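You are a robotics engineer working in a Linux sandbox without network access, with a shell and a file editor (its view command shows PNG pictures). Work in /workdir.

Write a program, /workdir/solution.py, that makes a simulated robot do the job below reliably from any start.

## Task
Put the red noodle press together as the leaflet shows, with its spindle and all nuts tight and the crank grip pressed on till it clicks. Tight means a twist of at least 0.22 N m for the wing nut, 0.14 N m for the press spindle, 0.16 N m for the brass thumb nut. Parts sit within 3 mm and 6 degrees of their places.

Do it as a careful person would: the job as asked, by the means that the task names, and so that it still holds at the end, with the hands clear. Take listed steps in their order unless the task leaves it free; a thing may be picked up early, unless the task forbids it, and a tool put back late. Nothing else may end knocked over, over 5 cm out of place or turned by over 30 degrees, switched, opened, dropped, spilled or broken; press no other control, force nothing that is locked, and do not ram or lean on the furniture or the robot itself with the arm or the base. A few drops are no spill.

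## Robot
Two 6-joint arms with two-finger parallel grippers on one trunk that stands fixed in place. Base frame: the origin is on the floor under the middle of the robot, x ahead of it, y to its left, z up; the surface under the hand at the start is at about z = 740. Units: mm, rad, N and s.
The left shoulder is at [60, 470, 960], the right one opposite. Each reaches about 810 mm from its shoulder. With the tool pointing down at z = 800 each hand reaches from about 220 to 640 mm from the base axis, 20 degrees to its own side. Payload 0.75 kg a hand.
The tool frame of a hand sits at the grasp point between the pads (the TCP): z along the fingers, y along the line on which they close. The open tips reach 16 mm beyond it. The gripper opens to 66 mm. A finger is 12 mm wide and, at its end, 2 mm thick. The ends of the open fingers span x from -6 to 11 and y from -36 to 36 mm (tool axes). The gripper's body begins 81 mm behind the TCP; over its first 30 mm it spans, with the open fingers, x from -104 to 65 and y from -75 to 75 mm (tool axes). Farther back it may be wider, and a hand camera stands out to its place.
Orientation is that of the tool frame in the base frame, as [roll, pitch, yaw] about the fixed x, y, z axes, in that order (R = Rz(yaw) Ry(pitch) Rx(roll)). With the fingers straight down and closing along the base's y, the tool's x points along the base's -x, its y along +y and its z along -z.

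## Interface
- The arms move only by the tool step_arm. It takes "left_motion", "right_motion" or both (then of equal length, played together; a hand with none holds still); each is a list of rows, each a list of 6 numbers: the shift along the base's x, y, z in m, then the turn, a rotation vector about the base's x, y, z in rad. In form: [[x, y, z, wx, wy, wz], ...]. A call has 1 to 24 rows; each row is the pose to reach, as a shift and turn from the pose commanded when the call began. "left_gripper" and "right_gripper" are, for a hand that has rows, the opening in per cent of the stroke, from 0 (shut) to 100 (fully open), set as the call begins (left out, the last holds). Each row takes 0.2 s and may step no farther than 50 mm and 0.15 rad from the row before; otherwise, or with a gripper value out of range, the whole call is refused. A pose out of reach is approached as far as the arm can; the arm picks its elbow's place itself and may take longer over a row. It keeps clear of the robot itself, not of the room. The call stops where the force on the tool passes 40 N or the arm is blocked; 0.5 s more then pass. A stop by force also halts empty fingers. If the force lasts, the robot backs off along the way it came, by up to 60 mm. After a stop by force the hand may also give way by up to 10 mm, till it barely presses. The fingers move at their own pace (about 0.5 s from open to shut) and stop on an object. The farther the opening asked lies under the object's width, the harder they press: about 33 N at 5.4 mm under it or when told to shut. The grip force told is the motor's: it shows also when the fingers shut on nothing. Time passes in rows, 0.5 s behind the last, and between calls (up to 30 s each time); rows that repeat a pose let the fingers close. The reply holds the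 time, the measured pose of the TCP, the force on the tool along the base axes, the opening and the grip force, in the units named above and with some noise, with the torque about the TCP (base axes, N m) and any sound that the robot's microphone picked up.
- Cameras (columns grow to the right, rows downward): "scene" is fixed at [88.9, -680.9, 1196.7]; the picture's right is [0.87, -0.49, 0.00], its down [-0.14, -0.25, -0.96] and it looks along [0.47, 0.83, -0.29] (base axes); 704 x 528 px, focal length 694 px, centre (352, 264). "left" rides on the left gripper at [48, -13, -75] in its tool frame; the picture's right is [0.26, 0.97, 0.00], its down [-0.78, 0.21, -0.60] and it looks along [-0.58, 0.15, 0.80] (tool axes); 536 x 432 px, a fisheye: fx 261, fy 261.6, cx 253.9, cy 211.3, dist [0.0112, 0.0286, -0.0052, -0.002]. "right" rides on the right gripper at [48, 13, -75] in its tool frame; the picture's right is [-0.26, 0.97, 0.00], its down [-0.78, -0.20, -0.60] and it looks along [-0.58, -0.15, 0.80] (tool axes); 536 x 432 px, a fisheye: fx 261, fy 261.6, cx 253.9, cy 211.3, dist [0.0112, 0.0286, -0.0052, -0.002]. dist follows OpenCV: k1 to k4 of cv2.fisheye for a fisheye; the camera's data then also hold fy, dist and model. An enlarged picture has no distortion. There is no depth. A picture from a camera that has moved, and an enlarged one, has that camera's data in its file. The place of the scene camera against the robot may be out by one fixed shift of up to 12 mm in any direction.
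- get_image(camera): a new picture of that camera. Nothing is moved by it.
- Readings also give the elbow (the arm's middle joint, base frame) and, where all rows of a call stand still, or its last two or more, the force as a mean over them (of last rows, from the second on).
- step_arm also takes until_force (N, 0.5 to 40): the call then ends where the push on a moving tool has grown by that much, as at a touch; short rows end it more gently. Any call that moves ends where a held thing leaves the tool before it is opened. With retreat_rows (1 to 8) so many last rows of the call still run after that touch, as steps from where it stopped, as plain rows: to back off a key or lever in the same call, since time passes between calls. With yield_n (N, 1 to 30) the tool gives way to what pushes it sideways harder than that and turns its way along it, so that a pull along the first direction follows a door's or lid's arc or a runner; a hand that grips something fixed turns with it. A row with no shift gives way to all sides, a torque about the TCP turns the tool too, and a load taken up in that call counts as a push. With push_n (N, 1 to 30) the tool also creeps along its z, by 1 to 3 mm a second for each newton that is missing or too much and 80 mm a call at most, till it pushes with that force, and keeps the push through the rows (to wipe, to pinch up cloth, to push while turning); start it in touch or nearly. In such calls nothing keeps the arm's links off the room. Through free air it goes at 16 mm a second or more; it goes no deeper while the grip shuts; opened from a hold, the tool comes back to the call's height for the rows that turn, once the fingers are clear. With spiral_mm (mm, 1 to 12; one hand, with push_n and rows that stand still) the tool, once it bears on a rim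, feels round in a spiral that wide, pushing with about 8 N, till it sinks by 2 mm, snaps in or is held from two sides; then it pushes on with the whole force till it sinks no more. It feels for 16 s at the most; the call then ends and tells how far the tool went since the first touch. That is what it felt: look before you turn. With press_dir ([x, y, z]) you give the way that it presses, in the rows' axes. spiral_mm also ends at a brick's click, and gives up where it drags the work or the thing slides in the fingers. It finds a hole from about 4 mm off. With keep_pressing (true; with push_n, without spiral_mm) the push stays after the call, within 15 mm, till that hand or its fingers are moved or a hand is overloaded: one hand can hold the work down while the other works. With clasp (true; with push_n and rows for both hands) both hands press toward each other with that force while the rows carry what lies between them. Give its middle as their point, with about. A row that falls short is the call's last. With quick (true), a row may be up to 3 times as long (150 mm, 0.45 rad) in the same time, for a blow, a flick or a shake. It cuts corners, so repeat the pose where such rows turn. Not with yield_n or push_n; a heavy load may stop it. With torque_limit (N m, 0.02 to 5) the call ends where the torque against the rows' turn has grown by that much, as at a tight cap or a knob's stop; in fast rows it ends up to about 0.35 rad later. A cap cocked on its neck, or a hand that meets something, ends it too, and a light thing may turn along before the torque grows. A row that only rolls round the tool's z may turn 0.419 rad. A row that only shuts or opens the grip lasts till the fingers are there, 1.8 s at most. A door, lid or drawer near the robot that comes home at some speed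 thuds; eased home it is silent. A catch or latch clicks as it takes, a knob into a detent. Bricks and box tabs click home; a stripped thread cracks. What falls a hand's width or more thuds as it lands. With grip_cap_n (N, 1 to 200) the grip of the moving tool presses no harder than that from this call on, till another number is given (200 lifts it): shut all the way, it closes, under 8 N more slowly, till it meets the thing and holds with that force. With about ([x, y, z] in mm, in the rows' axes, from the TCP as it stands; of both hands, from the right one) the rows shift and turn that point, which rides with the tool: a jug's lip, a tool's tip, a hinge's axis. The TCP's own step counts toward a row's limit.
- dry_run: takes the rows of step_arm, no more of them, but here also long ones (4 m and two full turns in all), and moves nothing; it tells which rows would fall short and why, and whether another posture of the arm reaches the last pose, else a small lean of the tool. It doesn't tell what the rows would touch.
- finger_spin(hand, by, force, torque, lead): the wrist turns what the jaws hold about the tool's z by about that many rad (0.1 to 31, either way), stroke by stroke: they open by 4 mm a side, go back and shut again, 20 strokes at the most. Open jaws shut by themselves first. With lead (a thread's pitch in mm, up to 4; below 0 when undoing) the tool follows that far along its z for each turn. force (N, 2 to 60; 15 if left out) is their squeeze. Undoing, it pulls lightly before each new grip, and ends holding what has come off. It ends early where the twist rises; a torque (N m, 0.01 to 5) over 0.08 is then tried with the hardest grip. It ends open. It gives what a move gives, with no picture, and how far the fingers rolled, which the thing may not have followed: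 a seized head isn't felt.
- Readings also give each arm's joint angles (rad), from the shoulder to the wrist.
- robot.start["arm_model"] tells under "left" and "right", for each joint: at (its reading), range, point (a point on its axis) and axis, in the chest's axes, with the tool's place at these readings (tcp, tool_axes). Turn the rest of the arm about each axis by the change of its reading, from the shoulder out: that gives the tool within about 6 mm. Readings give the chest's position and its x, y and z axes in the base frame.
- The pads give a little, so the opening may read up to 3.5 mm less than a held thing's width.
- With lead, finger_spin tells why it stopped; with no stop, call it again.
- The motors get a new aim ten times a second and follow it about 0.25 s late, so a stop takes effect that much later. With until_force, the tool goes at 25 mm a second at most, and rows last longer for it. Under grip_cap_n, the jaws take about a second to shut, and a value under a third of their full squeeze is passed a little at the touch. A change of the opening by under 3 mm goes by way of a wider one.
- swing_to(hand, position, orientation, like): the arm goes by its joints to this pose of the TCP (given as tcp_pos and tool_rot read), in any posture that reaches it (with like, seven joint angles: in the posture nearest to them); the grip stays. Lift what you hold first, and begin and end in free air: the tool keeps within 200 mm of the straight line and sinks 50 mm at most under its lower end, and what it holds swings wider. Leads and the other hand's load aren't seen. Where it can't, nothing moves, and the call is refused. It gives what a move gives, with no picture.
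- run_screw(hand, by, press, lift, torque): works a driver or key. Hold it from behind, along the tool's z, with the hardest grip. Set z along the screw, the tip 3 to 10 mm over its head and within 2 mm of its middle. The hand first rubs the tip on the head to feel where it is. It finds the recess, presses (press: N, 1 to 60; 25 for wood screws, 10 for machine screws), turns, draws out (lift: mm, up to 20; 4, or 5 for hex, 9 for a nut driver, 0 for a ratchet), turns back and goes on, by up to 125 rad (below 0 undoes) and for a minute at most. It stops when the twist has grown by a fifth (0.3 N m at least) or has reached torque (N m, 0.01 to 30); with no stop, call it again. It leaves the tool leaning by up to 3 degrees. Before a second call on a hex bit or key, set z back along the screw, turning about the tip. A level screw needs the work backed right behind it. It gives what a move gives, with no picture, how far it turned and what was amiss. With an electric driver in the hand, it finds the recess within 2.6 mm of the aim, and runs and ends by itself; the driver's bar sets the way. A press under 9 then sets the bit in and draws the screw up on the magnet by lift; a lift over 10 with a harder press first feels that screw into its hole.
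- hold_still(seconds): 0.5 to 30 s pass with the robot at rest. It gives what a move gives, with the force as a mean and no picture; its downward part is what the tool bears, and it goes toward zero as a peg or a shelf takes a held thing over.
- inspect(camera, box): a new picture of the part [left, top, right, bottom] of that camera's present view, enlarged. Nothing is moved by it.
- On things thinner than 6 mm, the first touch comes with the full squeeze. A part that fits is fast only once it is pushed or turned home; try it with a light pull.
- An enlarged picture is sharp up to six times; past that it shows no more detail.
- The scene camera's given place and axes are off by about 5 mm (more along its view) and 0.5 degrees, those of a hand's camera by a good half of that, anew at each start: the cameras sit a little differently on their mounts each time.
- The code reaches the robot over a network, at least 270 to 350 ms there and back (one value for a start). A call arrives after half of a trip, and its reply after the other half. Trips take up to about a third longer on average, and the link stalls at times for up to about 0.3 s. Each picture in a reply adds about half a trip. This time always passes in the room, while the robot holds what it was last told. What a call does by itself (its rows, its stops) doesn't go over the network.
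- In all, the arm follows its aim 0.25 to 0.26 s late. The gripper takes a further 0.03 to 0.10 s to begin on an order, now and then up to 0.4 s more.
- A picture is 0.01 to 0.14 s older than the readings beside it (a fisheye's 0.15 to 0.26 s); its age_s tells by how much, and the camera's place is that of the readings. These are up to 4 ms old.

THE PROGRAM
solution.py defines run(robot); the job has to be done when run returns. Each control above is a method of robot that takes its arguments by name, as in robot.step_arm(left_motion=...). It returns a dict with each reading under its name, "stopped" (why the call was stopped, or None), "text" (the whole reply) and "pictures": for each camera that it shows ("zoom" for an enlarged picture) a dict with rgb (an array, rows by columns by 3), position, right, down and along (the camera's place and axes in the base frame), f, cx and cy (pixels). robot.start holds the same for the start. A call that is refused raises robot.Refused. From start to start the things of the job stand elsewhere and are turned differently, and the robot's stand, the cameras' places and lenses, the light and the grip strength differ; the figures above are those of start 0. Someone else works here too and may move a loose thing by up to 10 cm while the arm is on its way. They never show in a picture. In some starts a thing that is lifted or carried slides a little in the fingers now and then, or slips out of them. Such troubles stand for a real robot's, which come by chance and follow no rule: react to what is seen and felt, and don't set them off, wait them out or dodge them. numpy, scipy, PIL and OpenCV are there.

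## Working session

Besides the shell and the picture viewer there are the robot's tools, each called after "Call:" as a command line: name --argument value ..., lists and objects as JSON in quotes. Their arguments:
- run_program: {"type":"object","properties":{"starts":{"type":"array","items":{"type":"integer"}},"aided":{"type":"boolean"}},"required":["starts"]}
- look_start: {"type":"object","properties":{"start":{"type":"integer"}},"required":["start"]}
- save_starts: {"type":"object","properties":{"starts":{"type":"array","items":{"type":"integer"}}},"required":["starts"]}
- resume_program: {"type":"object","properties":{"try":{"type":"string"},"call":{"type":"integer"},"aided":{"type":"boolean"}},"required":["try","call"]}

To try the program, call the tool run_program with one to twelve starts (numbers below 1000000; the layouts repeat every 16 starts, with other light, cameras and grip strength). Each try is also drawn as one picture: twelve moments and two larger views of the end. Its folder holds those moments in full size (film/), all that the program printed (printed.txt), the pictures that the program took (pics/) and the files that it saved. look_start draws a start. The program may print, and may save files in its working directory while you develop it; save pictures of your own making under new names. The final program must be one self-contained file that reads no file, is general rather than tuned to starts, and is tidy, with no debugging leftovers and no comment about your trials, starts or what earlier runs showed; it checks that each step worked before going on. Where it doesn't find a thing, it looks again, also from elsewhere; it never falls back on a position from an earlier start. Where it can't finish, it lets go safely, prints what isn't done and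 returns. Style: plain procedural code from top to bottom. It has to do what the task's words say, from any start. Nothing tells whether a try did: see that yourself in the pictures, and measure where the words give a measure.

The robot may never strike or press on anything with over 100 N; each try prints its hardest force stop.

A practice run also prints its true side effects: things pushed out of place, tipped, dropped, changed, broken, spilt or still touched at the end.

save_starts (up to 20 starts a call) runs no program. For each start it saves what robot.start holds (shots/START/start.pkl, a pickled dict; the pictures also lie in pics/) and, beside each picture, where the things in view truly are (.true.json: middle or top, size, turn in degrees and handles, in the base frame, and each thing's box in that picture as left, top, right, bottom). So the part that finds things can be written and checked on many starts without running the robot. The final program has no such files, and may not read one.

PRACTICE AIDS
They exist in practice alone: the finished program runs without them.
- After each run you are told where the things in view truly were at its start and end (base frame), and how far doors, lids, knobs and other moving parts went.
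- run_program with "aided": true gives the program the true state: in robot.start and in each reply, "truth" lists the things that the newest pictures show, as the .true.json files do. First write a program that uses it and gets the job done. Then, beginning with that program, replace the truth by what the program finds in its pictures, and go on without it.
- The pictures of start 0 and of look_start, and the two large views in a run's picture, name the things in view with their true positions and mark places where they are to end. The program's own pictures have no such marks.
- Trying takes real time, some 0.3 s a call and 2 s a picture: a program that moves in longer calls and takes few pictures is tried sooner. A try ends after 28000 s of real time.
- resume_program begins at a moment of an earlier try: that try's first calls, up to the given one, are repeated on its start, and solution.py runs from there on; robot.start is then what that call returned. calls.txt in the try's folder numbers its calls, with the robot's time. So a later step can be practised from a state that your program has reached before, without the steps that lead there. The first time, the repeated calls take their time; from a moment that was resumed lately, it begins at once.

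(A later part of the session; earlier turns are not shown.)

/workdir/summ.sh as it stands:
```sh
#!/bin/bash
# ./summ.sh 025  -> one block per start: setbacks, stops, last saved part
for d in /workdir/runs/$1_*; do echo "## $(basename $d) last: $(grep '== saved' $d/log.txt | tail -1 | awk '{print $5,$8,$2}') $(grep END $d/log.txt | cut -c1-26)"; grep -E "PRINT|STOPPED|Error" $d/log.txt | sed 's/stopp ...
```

Call:
run_program --starts '[48,49,50,51,53,54,58,63]' --aided true

```text
start 48: the program ran to its end; ended at 1842 s after 836 calls; force stops 0; side effects: none; picture: runs/025_start48/film.png
truly, at the start (base frame, mm): blue catch sieve middle [325.0, 9.0, 748.0], turned -79.0 degrees; brass noodle die middle [335.0, 213.0, 754.0], turned -142.0 degrees; orange sealing ring middle [622.0, 34.0, 743.0], turned -49.0 degrees; steel dough barrel middle [520.0, 233.0, 777.0], turned -99.0 degrees; white piston middle [522.0, 313.0, 757.0], turned 45.0 degrees; red cross head middle [341.0, 312.0, 750.0], turned 2.0 degrees; black hand wheel middle [558.0, -96.0, 755.0], turned 12.0 degrees; wing nut middle [432.0, 132.0, 751.0], turned 20.0 degrees; wing nut middle [448.0, -55.0, 751.0], turned -21.0 degrees; press spindle middle [451.0, -118.0, 811.0], turned -90.0 degrees; brass thumb nut middle [410.0, 203.0, 750.0], turned 5.0 degrees; wooden crank grip middle [269.0, 251.0, 758.0], turned 124.0 degrees; green cracker tub middle [331.0, -227.0, 774.0], turned -101.0 degrees; blue cracker tub middle [426.0, -227.0, 774.0], turned -83.0 degrees; red cracker tub middle [331.0, -315.0, 774.0], turned -110.0 degrees; yellow cracker tub middle [426.0, -315.0, 774.0], turned -92.0 degrees
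truly, at the end (base frame, mm): blue catch sieve middle [485.0, 76.0, 756.0], turned -89.0 degrees; brass noodle die middle [512.0, 77.0, 820.0], turned 10.0 degrees; orange sealing ring middle [512.0, 77.0, 825.0], turned -96.0 degrees; steel dough barrel middle [512.0, 78.0, 866.0], turned -110.0 degrees; white piston middle [512.0, 77.0, 901.0], turned -6.0 degrees; red cross head middle [511.0, 76.0, 950.0], turned 90.0 degrees; black hand wheel middle [511.0, 77.0, 1033.0], turned -68.0 degrees; wing nut middle [511.0, 135.0, 967.0], turned -30.0 degrees; wing nut middle [511.0, 19.0, 967.0], turned -21.0 degrees; press spindle middle [511.0, 76.0, 987.0], turned -70.0 degrees; brass thumb nut middle [511.0, 76.0, 1050.0], turned 154.0 degrees; wooden crank grip middle [526.0, 39.0, 1047.0], turned 5.0 degrees; brown carton left bottom flap middle [324.0, -460.0, 748.0], turned to 0.0 degrees (shut 90.0, open 0.0); brown carton front bottom flap middle [320.0, -495.0, 742.0], turned to 0.0 degrees (shut 90.0, open 0.0); red cracker tub middle [331.0, -315.0, 774.0], turned -110.0 degrees; brown carton left wall middle [406.0, -460.0, 748.0], turned to 2.0 degrees (shut 90.0, open 0.0)
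truly, parts that move: brown carton left bottom flap turns from 90 (shut) to 0 (open) degrees: 0 at the start, 0 to 0 on the way, 0 at the end; brown carton front bottom flap turns from 90 (shut) to 0 (open) degrees: 0 at the start, 0 to 0 on the way, 0 at the end; brown carton left wall turns from 90 (shut) to 0 (open) degrees: 2 at the start, 2 to 2 on the way, 2 at the end
The noodle press is put together.

start 49: the program ran to its end; ended at 1923 s after 867 calls; force stops 0; side effects: none; picture: runs/025_start49/film.png
truly, at the start (base frame, mm): blue catch sieve middle [335.0, -55.0, 749.0], turned -3.0 degrees; brass noodle die middle [425.0, 70.0, 754.0], turned 25.0 degrees; orange sealing ring middle [249.0, 127.0, 743.0], turned -136.0 degrees; steel dough barrel middle [550.0, 162.0, 777.0], turned 57.0 degrees; white piston middle [621.0, 53.0, 757.0], turned -17.0 degrees; red cross head middle [335.0, 204.0, 750.0], turned 1.0 degrees; black hand wheel middle [577.0, -208.0, 755.0], turned -122.0 degrees; wing nut middle [310.0, -156.0, 751.0], turned -51.0 degrees; wing nut middle [335.0, 51.0, 751.0], turned 131.0 degrees; press spindle middle [451.0, -218.0, 811.0], turned -90.0 degrees; brass thumb nut middle [409.0, -108.0, 750.0], turned 55.0 degrees; wooden crank grip middle [624.0, 136.0, 758.0], turned 84.0 degrees; green cracker tub middle [331.0, -327.0, 774.0], turned -101.0 degrees; blue cracker tub middle [426.0, -327.0, 774.0], turned -83.0 degrees; red cracker tub middle [331.0, -415.0, 774.0], turned -110.0 degrees; yellow cracker tub middle [426.0, -415.0, 774.0], turned -92.0 degrees
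truly, at the end (base frame, mm): blue catch sieve middle [482.0, -25.0, 756.0], turned -89.0 degrees; brass noodle die middle [512.0, -23.0, 820.0], turned -113.0 degrees; orange sealing ring middle [512.0, -24.0, 825.0], turned 107.0 degrees; steel dough barrel middle [512.0, -23.0, 866.0], turned 37.0 degrees; white piston middle [513.0, -23.0, 901.0], turned 33.0 degrees; red cross head middle [511.0, -22.0, 950.0], turned 91.0 degrees; black hand wheel middle [577.0, -208.0, 755.0], turned -122.0 degrees; wing nut middle [511.0, 35.0, 967.0], turned -5.0 degrees; wing nut middle [511.0, -81.0, 967.0], turned 96.0 degrees; press spindle middle [511.0, -22.0, 987.0], turned -129.0 degrees; brass thumb nut middle [409.0, -108.0, 750.0], turned 55.0 degrees; wooden crank grip middle [624.0, 136.0, 758.0], turned 84.0 degrees; press leaflet middle [792.0, 6.0, 873.0], turned -83.0 degrees; blue cracker tub middle [426.0, -327.0, 774.0], turned -83.0 degrees; purple cracker tub middle [521.0, -327.0, 774.0], turned -65.0 degrees; green cracker tub middle [331.0, -327.0, 774.0], turned -101.0 degrees
truly, parts that move: brown carton left bottom flap turns from 90 (shut) to 0 (open) degrees: 0 at the start, 0 to 0 on the way, 0 at the end
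^^^^^^^^^^^^^^^^^^^^^^^^^^^^^^^^^^^^^^^^^^^^
RuntimeError: gave up: spindle: the spindle isn't home

start 50: the program ran to its end; ended at 2772 s after 1136 calls; force stops 0; side effects: pc plain was pushed out of place; pc plain is still touched; picture: runs/025_start50/film.png
truly, at the start (base frame, mm): blue catch sieve middle [359.0, -6.0, 748.0], turned -80.0 degrees; brass noodle die middle [313.0, 191.0, 754.0], turned -10.0 degrees; orange sealing ring middle [383.0, 97.0, 743.0], turned 42.0 degrees; steel dough barrel middle [602.0, 260.0, 777.0], turned -154.0 degrees; white piston middle [453.0, 250.0, 757.0], turned -32.0 degrees; red cross head middle [329.0, 283.0, 750.0], turned -2.0 degrees; black hand wheel middle [541.0, -111.0, 755.0], turned 162.0 degrees; wing nut middle [318.0, -130.0, 751.0], turned 100.0 degrees; wing nut middle [642.0, 40.0, 751.0], turned 51.0 degrees; press spindle middle [451.0, -118.0, 811.0], turned -90.0 degrees; brass thumb nut middle [593.0, 186.0, 750.0], turned -60.0 degrees; wooden crank grip middle [457.0, -49.0, 758.0], turned 103.0 degrees; green cracker tub middle [331.0, -227.0, 774.0], turned -101.0 degrees; blue cracker tub middle [426.0, -227.0, 774.0], turned -83.0 degrees; red cracker tub middle [331.0, -315.0, 774.0], turned -110.0 degrees; yellow cracker tub middle [426.0, -315.0, 774.0], turned -92.0 degrees
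truly, at the end (base frame, mm): blue catch sieve middle [484.0, 76.0, 756.0], turned -90.0 degrees; brass noodle die middle [512.0, 76.0, 820.0], turned -72.0 degrees; orange sealing ring middle [512.0, 76.0, 825.0], turned -28.0 degrees; steel dough barrel middle [512.0, 76.0, 866.0], turned -165.0 degrees; white piston middle [513.0, 76.0, 901.0], turned -133.0 degrees; red cross head middle [512.0, 76.0, 950.0], turned -90.0 degrees; black hand wheel middle [512.0, 76.0, 1033.0], turned 115.0 degrees; wing nut middle [511.0, 135.0, 967.0], turned 48.0 degrees; wing nut middle [511.0, 19.0, 967.0], turned 63.0 degrees; press spindle middle [512.0, 76.0, 987.0], turned -62.0 degrees; brass thumb nut middle [512.0, 76.0, 1050.0], turned 16.0 degrees; wooden crank grip middle [495.0, 113.0, 1047.0], turned 92.0 degrees; yellow cracker tub middle [462.0, -304.0, 774.0], turned -127.0 degrees; pink cracker tub middle [521.0, -315.0, 774.0], turned -74.0 degrees; purple cracker tub middle [521.0, -227.0, 774.0], turned -65.0 degrees; blue cracker tub middle [426.0, -227.0, 774.0], turned -83.0 degrees
truly, parts that move: brown carton left bottom flap turns from 90 (shut) to 0 (open) degrees: 0 at the start, 0 to 0 on the way, 0 at the end; brown carton front bottom flap turns from 90 (shut) to 0 (open) degrees: 0 at the start, 0 to 0 on the way, 0 at the end; brown carton left wall turns from 90 (shut) to 0 (open) degrees: 2 at the start, 2 to 2 on the way, 2 at the end
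^^^^^^^^^^^^^^^^^
RuntimeError: gave up: crank grip: the crank grip was no longer where it had been

start 51: the program ran to its end; ended at 3166 s after 1266 calls; force stops 0; side effects: none; picture: runs/025_start51/film.png
truly, at the start (base frame, mm): blue catch sieve middle [322.0, 3.0, 748.0], turned 99.0 degrees; brass noodle die middle [308.0, 105.0, 754.0], turned -147.0 degrees; orange sealing ring middle [442.0, 127.0, 743.0], turned -91.0 degrees; steel dough barrel middle [348.0, -140.0, 777.0], turned 115.0 degrees; white piston middle [621.0, 18.0, 757.0], turned -139.0 degrees; red cross head middle [568.0, 155.0, 750.0], turned -153.0 degrees; black hand wheel middle [596.0, -220.0, 755.0], turned -89.0 degrees; wing nut middle [633.0, -71.0, 751.0], turned -170.0 degrees; wing nut middle [322.0, -200.0, 751.0], turned -180.0 degrees; press spindle middle [451.0, -218.0, 811.0], turned -90.0 degrees; brass thumb nut middle [432.0, 25.0, 750.0], turned 90.0 degrees; wooden crank grip middle [421.0, -117.0, 758.0], turned 154.0 degrees; green cracker tub middle [331.0, -327.0, 774.0], turned -101.0 degrees; blue cracker tub middle [426.0, -327.0, 774.0], turned -83.0 degrees; red cracker tub middle [331.0, -415.0, 774.0], turned -110.0 degrees; yellow cracker tub middle [426.0, -415.0, 774.0], turned -92.0 degrees
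truly, at the end (base frame, mm): blue catch sieve middle [481.0, -24.0, 756.0], turned -90.0 degrees; brass noodle die middle [511.0, -22.0, 820.0], turned 103.0 degrees; orange sealing ring middle [511.0, -22.0, 825.0], turned -133.0 degrees; steel dough barrel middle [511.0, -22.0, 866.0], turned 175.0 degrees; white piston middle [511.0, -23.0, 901.0], turned -77.0 degrees; red cross head middle [511.0, -24.0, 950.0], turned 89.0 degrees; black hand wheel middle [511.0, -24.0, 1033.0], turned -141.0 degrees; wing nut middle [511.0, -81.0, 967.0], turned -138.0 degrees; wing nut middle [511.0, 35.0, 967.0], turned -117.0 degrees; press spindle middle [511.0, -24.0, 987.0], turned -137.0 degrees; brass thumb nut middle [511.0, -24.0, 1050.0], turned 170.0 degrees; wooden crank grip middle [480.0, -49.0, 1047.0], turned -107.0 degrees; red cracker tub middle [360.0, -415.0, 774.0], turned -81.0 degrees; yellow cracker tub middle [426.0, -415.0, 774.0], turned -92.0 degrees; brown carton left bottom flap middle [324.0, -560.0, 748.0], turned to 0.0 degrees (shut 90.0, open 0.0); brown carton left wall middle [406.0, -560.0, 748.0], turned to 2.0 degrees (shut 90.0, open 0.0)
truly, parts that move: brown carton left bottom flap turns from 90 (shut) to 0 (open) degrees: 0 at the start, 0 to 0 on the way, 0 at the end; brown carton front bottom flap turns from 90 (shut) to 0 (open) degrees: 0 at the start, 0 to 0 on the way, 0 at the end; brown carton left wall turns from 90 (shut) to 0 (open) degrees: 2 at the start, 2 to 2 on the way, 2 at the end
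^^^^^^^^^^^^^^^^^
RuntimeError: gave up: crank grip: the crank grip was no longer where it had been

start 53: the program ran to its end; ended at 1604 s after 745 calls; force stops 0; side effects: none; picture: runs/025_start53/film.png
truly, at the start (base frame, mm): blue catch sieve middle [343.0, 90.0, 748.0], turned -16.0 degrees; brass noodle die middle [318.0, 219.0, 754.0], turned 157.0 degrees; orange sealing ring middle [640.0, 143.0, 743.0], turned -172.0 degrees; steel dough barrel middle [490.0, 241.0, 777.0], turned 75.0 degrees; white piston middle [395.0, 201.0, 757.0], turned -179.0 degrees; red cross head middle [350.0, 305.0, 750.0], turned 1.0 degrees; black hand wheel middle [622.0, -61.0, 755.0], turned 30.0 degrees; wing nut middle [361.0, -31.0, 751.0], turned 151.0 degrees; wing nut middle [439.0, 95.0, 751.0], turned 160.0 degrees; press spindle middle [451.0, -118.0, 811.0], turned -90.0 degrees; brass thumb nut middle [633.0, 78.0, 750.0], turned -107.0 degrees; wooden crank grip middle [450.0, -56.0, 758.0], turned 18.0 degrees; green cracker tub middle [331.0, -227.0, 774.0], turned -101.0 degrees; blue cracker tub middle [426.0, -227.0, 774.0], turned -83.0 degrees; red cracker tub middle [331.0, -315.0, 774.0], turned -110.0 degrees; yellow cracker tub middle [426.0, -315.0, 774.0], turned -92.0 degrees
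truly, at the end (base frame, mm): blue catch sieve middle [484.0, 77.0, 756.0], turned -90.0 degrees; brass noodle die middle [512.0, 77.0, 820.0], turned 88.0 degrees; orange sealing ring middle [513.0, 77.0, 825.0], turned -111.0 degrees; steel dough barrel middle [512.0, 76.0, 866.0], turned 45.0 degrees; white piston middle [512.0, 76.0, 901.0], turned -89.0 degrees; red cross head middle [512.0, 76.0, 950.0], turned -90.0 degrees; black hand wheel middle [512.0, 76.0, 1033.0], turned 35.0 degrees; wing nut middle [511.0, 19.0, 967.0], turned 134.0 degrees; wing nut middle [511.0, 135.0, 967.0], turned 147.0 degrees; press spindle middle [512.0, 76.0, 987.0], turned -52.0 degrees; brass thumb nut middle [512.0, 76.0, 1050.0], turned -44.0 degrees; wooden crank grip middle [545.0, 99.0, 1047.0], turned -34.0 degrees; brown carton left bottom flap middle [324.0, -460.0, 748.0], turned to 0.0 degrees (shut 90.0, open 0.0); brown carton front bottom flap middle [320.0, -495.0, 742.0], turned to 0.0 degrees (shut 90.0, open 0.0); red cracker tub middle [331.0, -315.0, 774.0], turned -110.0 degrees; brown carton left wall middle [406.0, -460.0, 748.0], turned to 2.0 degrees (shut 90.0, open 0.0)
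truly, parts that move: brown carton left bottom flap turns from 90 (shut) to 0 (open) degrees: 0 at the start, 0 to 0 on the way, 0 at the end; brown carton front bottom flap turns from 90 (shut) to 0 (open) degrees: 0 at the start, 0 to 0 on the way, 0 at the end; brown carton left wall turns from 90 (shut) to 0 (open) degrees: 2 at the start, 2 to 2 on the way, 2 at the end
The noodle press is put together.

start 54: the program ran to its end; ended at 1912 s after 837 calls; force stops 0; side effects: none; picture: runs/025_start54/film.png
truly, at the start (base frame, mm): blue catch sieve middle [347.0, 53.0, 749.0], turned -19.0 degrees; brass noodle die middle [336.0, 192.0, 754.0], turned -89.0 degrees; orange sealing ring middle [334.0, 310.0, 743.0], turned -149.0 degrees; steel dough barrel middle [423.0, 231.0, 777.0], turned 47.0 degrees; white piston middle [601.0, 194.0, 757.0], turned 89.0 degrees; red cross head middle [259.0, 272.0, 750.0], turned 87.0 degrees; black hand wheel middle [592.0, -104.0, 755.0], turned 163.0 degrees; wing nut middle [311.0, -148.0, 751.0], turned -58.0 degrees; wing nut middle [430.0, -38.0, 751.0], turned 108.0 degrees; press spindle middle [451.0, -118.0, 811.0], turned -90.0 degrees; brass thumb nut middle [311.0, -61.0, 750.0], turned -41.0 degrees; wooden crank grip middle [605.0, 19.0, 758.0], turned -7.0 degrees; green cracker tub middle [331.0, -227.0, 774.0], turned -101.0 degrees; blue cracker tub middle [426.0, -227.0, 774.0], turned -83.0 degrees; red cracker tub middle [331.0, -315.0, 774.0], turned -110.0 degrees; yellow cracker tub middle [426.0, -315.0, 774.0], turned -92.0 degrees
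truly, at the end (base frame, mm): blue catch sieve middle [485.0, 76.0, 756.0], turned -90.0 degrees; brass noodle die middle [512.0, 77.0, 820.0], turned -148.0 degrees; orange sealing ring middle [512.0, 76.0, 825.0], turned -41.0 degrees; steel dough barrel middle [512.0, 77.0, 866.0], turned -173.0 degrees; white piston middle [513.0, 78.0, 901.0], turned 138.0 degrees; red cross head middle [511.0, 76.0, 950.0], turned -90.0 degrees; black hand wheel middle [511.0, 76.0, 1033.0], turned -136.0 degrees; wing nut middle [511.0, 19.0, 967.0], turned -33.0 degrees; wing nut middle [511.0, 135.0, 967.0], turned 133.0 degrees; press spindle middle [511.0, 76.0, 987.0], turned -48.0 degrees; brass thumb nut middle [511.0, 76.0, 1050.0], turned 89.0 degrees; wooden crank grip middle [482.0, 48.0, 1047.0], turned -26.0 degrees; brown carton left bottom flap middle [324.0, -460.0, 748.0], turned to 0.0 degrees (shut 90.0, open 0.0); brown carton front bottom flap middle [320.0, -495.0, 742.0], turned to 0.0 degrees (shut 90.0, open 0.0); red cracker tub middle [331.0, -315.0, 774.0], turned -110.0 degrees; brown carton left wall middle [406.0, -460.0, 748.0], turned to 2.0 degrees (shut 90.0, open 0.0)
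truly, parts that move: brown carton left bottom flap turns from 90 (shut) to 0 (open) degrees: 0 at the start, 0 to 0 on the way, 0 at the end; brown carton front bottom flap turns from 90 (shut) to 0 (open) degrees: 0 at the start, 0 to 0 on the way, 0 at the end; brown carton left wall turns from 90 (shut) to 0 (open) degrees: 2 at the start, 2 to 2 on the way, 2 at the end
The noodle press is put together.

start 58: the program ran to its end; ended at 1846 s after 830 calls; force stops 0; side effects: none; picture: runs/025_start58/film.png
truly, at the start (base frame, mm): blue catch sieve middle [394.0, 77.0, 748.0], turned 116.0 degrees; brass noodle die middle [404.0, 188.0, 754.0], turned -74.0 degrees; orange sealing ring middle [632.0, 79.0, 743.0], turned -8.0 degrees; steel dough barrel middle [586.0, 230.0, 777.0], turned -75.0 degrees; white piston middle [496.0, 285.0, 757.0], turned -160.0 degrees; red cross head middle [354.0, 294.0, 750.0], turned -3.0 degrees; black hand wheel middle [623.0, -85.0, 755.0], turned -112.0 degrees; wing nut middle [272.0, -84.0, 751.0], turned -99.0 degrees; wing nut middle [386.0, -139.0, 751.0], turned -60.0 degrees; press spindle middle [451.0, -118.0, 811.0], turned -90.0 degrees; brass thumb nut middle [386.0, -39.0, 750.0], turned -53.0 degrees; wooden crank grip middle [327.0, 169.0, 758.0], turned 132.0 degrees; green cracker tub middle [331.0, -227.0, 774.0], turned -101.0 degrees; blue cracker tub middle [426.0, -227.0, 774.0], turned -83.0 degrees; red cracker tub middle [331.0, -315.0, 774.0], turned -110.0 degrees; yellow cracker tub middle [426.0, -315.0, 774.0], turned -92.0 degrees
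truly, at the end (base frame, mm): blue catch sieve middle [484.0, 76.0, 756.0], turned -90.0 degrees; brass noodle die middle [512.0, 77.0, 820.0], turned 67.0 degrees; orange sealing ring middle [512.0, 77.0, 825.0], turned 54.0 degrees; steel dough barrel middle [512.0, 77.0, 866.0], turned 14.0 degrees; white piston middle [513.0, 78.0, 901.0], turned 91.0 degrees; red cross head middle [512.0, 76.0, 950.0], turned -90.0 degrees; black hand wheel middle [512.0, 76.0, 1033.0], turned -47.0 degrees; wing nut middle [511.0, 19.0, 967.0], turned -20.0 degrees; wing nut middle [511.0, 135.0, 967.0], turned -26.0 degrees; press spindle middle [512.0, 76.0, 987.0], turned -50.0 degrees; brass thumb nut middle [512.0, 76.0, 1050.0], turned -44.0 degrees; wooden crank grip middle [539.0, 47.0, 1047.0], turned 84.0 degrees; brown carton left bottom flap middle [324.0, -460.0, 748.0], turned to 0.0 degrees (shut 90.0, open 0.0); brown carton front bottom flap middle [320.0, -495.0, 742.0], turned to 0.0 degrees (shut 90.0, open 0.0); red cracker tub middle [331.0, -315.0, 774.0], turned -110.0 degrees; brown carton left wall middle [406.0, -460.0, 748.0], turned to 2.0 degrees (shut 90.0, open 0.0)
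truly, parts that move: brown carton left bottom flap turns from 90 (shut) to 0 (open) degrees: 0 at the start, 0 to 0 on the way, 0 at the end; brown carton front bottom flap turns from 90 (shut) to 0 (open) degrees: 0 at the start, 0 to 0 on the way, 0 at the end; brown carton left wall turns from 90 (shut) to 0 (open) degrees: 2 at the start, 2 to 2 on the way, 2 at the end
The noodle press is put together.

start 63: the program ran to its end; ended at 2533 s after 927 calls; force stops 0; side effects: none; picture: runs/025_start63/film.png
truly, at the start (base frame, mm): blue catch sieve middle [389.0, 189.0, 748.0], turned -94.0 degrees; brass noodle die middle [350.0, 383.0, 754.0], turned 54.0 degrees; orange sealing ring middle [567.0, 395.0, 743.0], turned -163.0 degrees; steel dough barrel middle [621.0, 177.0, 777.0], turned 7.0 degrees; white piston middle [466.0, 340.0, 757.0], turned -42.0 degrees; red cross head middle [635.0, 305.0, 750.0], turned 89.0 degrees; black hand wheel middle [583.0, 44.0, 755.0], turned 147.0 degrees; wing nut middle [313.0, 79.0, 751.0], turned 80.0 degrees; wing nut middle [560.0, -47.0, 751.0], turned 164.0 degrees; press spindle middle [451.0, -18.0, 811.0], turned -90.0 degrees; brass thumb nut middle [411.0, 111.0, 750.0], turned -172.0 degrees; wooden crank grip middle [286.0, 166.0, 758.0], turned -164.0 degrees; green cracker tub middle [331.0, -127.0, 774.0], turned -101.0 degrees; blue cracker tub middle [426.0, -127.0, 774.0], turned -83.0 degrees; red cracker tub middle [331.0, -215.0, 774.0], turned -110.0 degrees; yellow cracker tub middle [426.0, -215.0, 774.0], turned -92.0 degrees
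truly, at the end (base frame, mm): blue catch sieve middle [485.0, 176.0, 756.0], turned -90.0 degrees; brass noodle die middle [512.0, 177.0, 820.0], turned -47.0 degrees; orange sealing ring middle [512.0, 177.0, 825.0], turned -51.0 degrees; steel dough barrel middle [512.0, 178.0, 866.0], turned 86.0 degrees; white piston middle [512.0, 177.0, 901.0], turned 28.0 degrees; red cross head middle [512.0, 176.0, 950.0], turned 90.0 degrees; black hand wheel middle [512.0, 176.0, 1033.0], turned -169.0 degrees; wing nut middle [511.0, 235.0, 967.0], turned 138.0 degrees; wing nut middle [511.0, 119.0, 967.0], turned 156.0 degrees; press spindle middle [512.0, 176.0, 987.0], turned -81.0 degrees; brass thumb nut middle [512.0, 176.0, 1050.0], turned 149.0 degrees; wooden crank grip middle [472.0, 168.0, 1047.0], turned -35.0 degrees; brown carton back bottom flap middle [320.0, -545.0, 751.0], turned to 0.0 degrees (shut 90.0, open 0.0); brown carton front bottom flap middle [320.0, -395.0, 742.0], turned to 0.0 degrees (shut 90.0, open 0.0); brown carton left bottom flap middle [324.0, -360.0, 748.0], turned to 0.0 degrees (shut 90.0, open 0.0); brown carton back wall middle [406.0, -545.0, 751.0], turned to 178.0 degrees (shut 90.0, open 0.0)
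truly, parts that move: brown carton back bottom flap turns from 90 (shut) to 0 (open) degrees: 0 at the start, 0 to 0 on the way, 0 at the end; brown carton front bottom flap turns from 90 (shut) to 0 (open) degrees: 0 at the start, 0 to 0 on the way, 0 at the end; brown carton left bottom flap turns from 90 (shut) to 0 (open) degrees: 0 at the start, 0 to 0 on the way, 0 at the end; brown carton back wall turns from 90 (shut) to 0 (open) degrees: 178 at the start, 178 to 178 on the way, 178 at the end; brown carton left wall turns from 90 (shut) to 0 (open) degrees: 2 at the start, 2 to 2 on the way, 2 at the end; brown carton left top flap turns from 90 (shut) to 0 (open) degrees: 0 at the start, 0 to 0 on the way, 0 at the end
^^^^^^^^^^^^^^^^^
RuntimeError: gave up: crank grip: the crank grip was no longer where it had been
```

```bash
cd /workdir
./summ.sh 025 120 10
```

```text
## 025_start48 last: crankgrip 833 1833.2  836 1842.1 END cpu 160.42
  66  159.0 PRINT sieve: the sieve isn't home
  87  203.0 STOPPED  4 (left hand): the held thing left the tool
  87  203.0 PRINT die: the left hand was stopped:  4 (left hand): the held thing left the tool
 836 1842.1 PRINT The noodle press is put together.
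## 025_start49 last: wingnut2 702 1535.3     t = time.process_time(
  49  119.5 PRINT sieve: the sieve isn't home
  74  157.4 PRINT sieve: the sieve isn't home
 106  206.6 PRINT die: the die was no longer where it had been
 134  282.1 PRINT die: the fingers closed to 0 mm on the die
 165  362.6 PRINT die: the fingers closed to 0 mm on the die
 199  449.5 PRINT die: the fingers closed to 0 mm on the die
 551 1202.6 STOPPED  3 (right hand): the held thing left the tool
 551 1202.6 PRINT wing nut 1: the right hand was stopped:  3 (right hand): the held thing left the tool
 775 1718.4 PRINT spindle: the spindle isn't home
 799 1770.5 PRINT spindle: the spindle isn't home
## 025_start50 last: thumbnut 942 2153.8     t = time.process_time(
  79  166.7 PRINT ring: the ring was no longer where it had been
 310  667.8 PRINT wing nut 2: the wing nut isn't seen where it was raked
 323  710.5 PRINT wing nut 2: the spindle doesn't go back into its block
 336  731.5 PRINT wing nut 2: the wing nut isn't found
 968 2197.5 PRINT crank grip: the crank grip isn't home
 992 2229.5 PRINT crank grip: the crank grip isn't seen in its seat
1017 2313.5 PRINT crank grip: the crank grip was no longer where it had been
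1091 2609.8 PRINT crank grip: the crank grip was no longer where it had been
1136 2770.9 PRINT crank grip: the crank grip was no longer where it had been
    if DEV["said"].count(DEV["said"][-1]) >= DEV.get("patience", 5) or DEV["clock"] > 2900: raise RuntimeError("gave up:
## 025_start51 last: thumbnut 1053 2354.6     t = time.process_time(
1078 2398.6 PRINT crank grip: the crank grip isn't seen in its seat
1120 2552.0 PRINT crank grip: no grip can bring the crank grip to its seat
1186 2839.7 PRINT crank grip: the crank grip was no longer where it had been
1266 3165.4 PRINT crank grip: the crank grip was no longer where it had been
    if DEV["said"].count(DEV["said"][-1]) >= DEV.get("patience", 5) or DEV["clock"] > 2900: raise RuntimeError("gave up:
RuntimeError: gave up: crank grip: the crank grip was no longer where it had been
## 025_start53 last: crankgrip 742 1595.8  745 1603.7 END cpu 153.46
 745 1603.7 PRINT The noodle press is put together.
## 025_start54 last: crankgrip 834 1902.9  837 1911.6 END cpu 164.11
 197  429.0 PRINT cross head: the spindle doesn't go back into its block
 837 1911.6 PRINT The noodle press is put together.
## 025_start58 last: crankgrip 827 1836.5  830 1845.9 END cpu 161.57
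 221  495.8 STOPPED  4 (left hand): the held thing left the tool
 221  495.8 PRINT piston: the left hand was stopped:  4 (left hand): the held thing left the tool
 830 1845.9 PRINT The noodle press is put together.
## 025_start63 last: thumbnut 785 2064.2     t = time.process_time(
  52  122.6 PRINT sieve: the sieve isn't home
  84  177.8 PRINT ring: the ring was no longer where it had been
 810 2111.0 PRINT crank grip: the crank grip isn't seen in its seat
 832 2185.5 PRINT crank grip: no grip can bring the crank grip to its seat
 877 2367.7 PRINT crank grip: the crank grip was no longer where it had been
 898 2437.1 PRINT crank grip: no grip can bring the crank grip to its seat
 927 2532.6 PRINT crank grip: the crank grip was no longer where it had been
    if DEV["said"].count(DEV["said"][-1]) >= DEV.get("patience", 5) or DEV["clock"] > 2900: raise RuntimeError("gave up:
RuntimeError: gave up: crank grip: the crank grip was no longer where it had been
```

```bash
cd /workdir && ls && wc -l src/*.py && ls runs | tail -30
```

```text
build.sh
dev.py
devsrc
dry.py
edit.py
mont.py
pics
plan_view.py
runs
shots
solution.py
src
start0
summ.sh
    73 src/a_base.py
    68 src/b_shapes.py
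   182 src/c_fit.py
    95 src/d_parts.py
   152 src/e_arm.py
   210 src/f_move.py
   123 src/g_look.py
   259 src/h_survey.py
   198 src/i_plan.py
   238 src/j_handle.py
   161 src/k_screw.py
    26 src/kin0.py
   182 src/l_rake.py
   133 src/m_job.py
  2100 total
011_start12
011_start4
012_start1
012_start12
013_start1
013_start12
014_start1
015_start1
016_start1
017_start1
018_start1
019_start1
020_start1
021_start1
022_start33
022_start36
022_start38
022_start43
022_start46
022_start47
023_start43
024_start43
025_start48
025_start49
025_start50
025_start51
025_start53
025_start54
025_start58
025_start63
```

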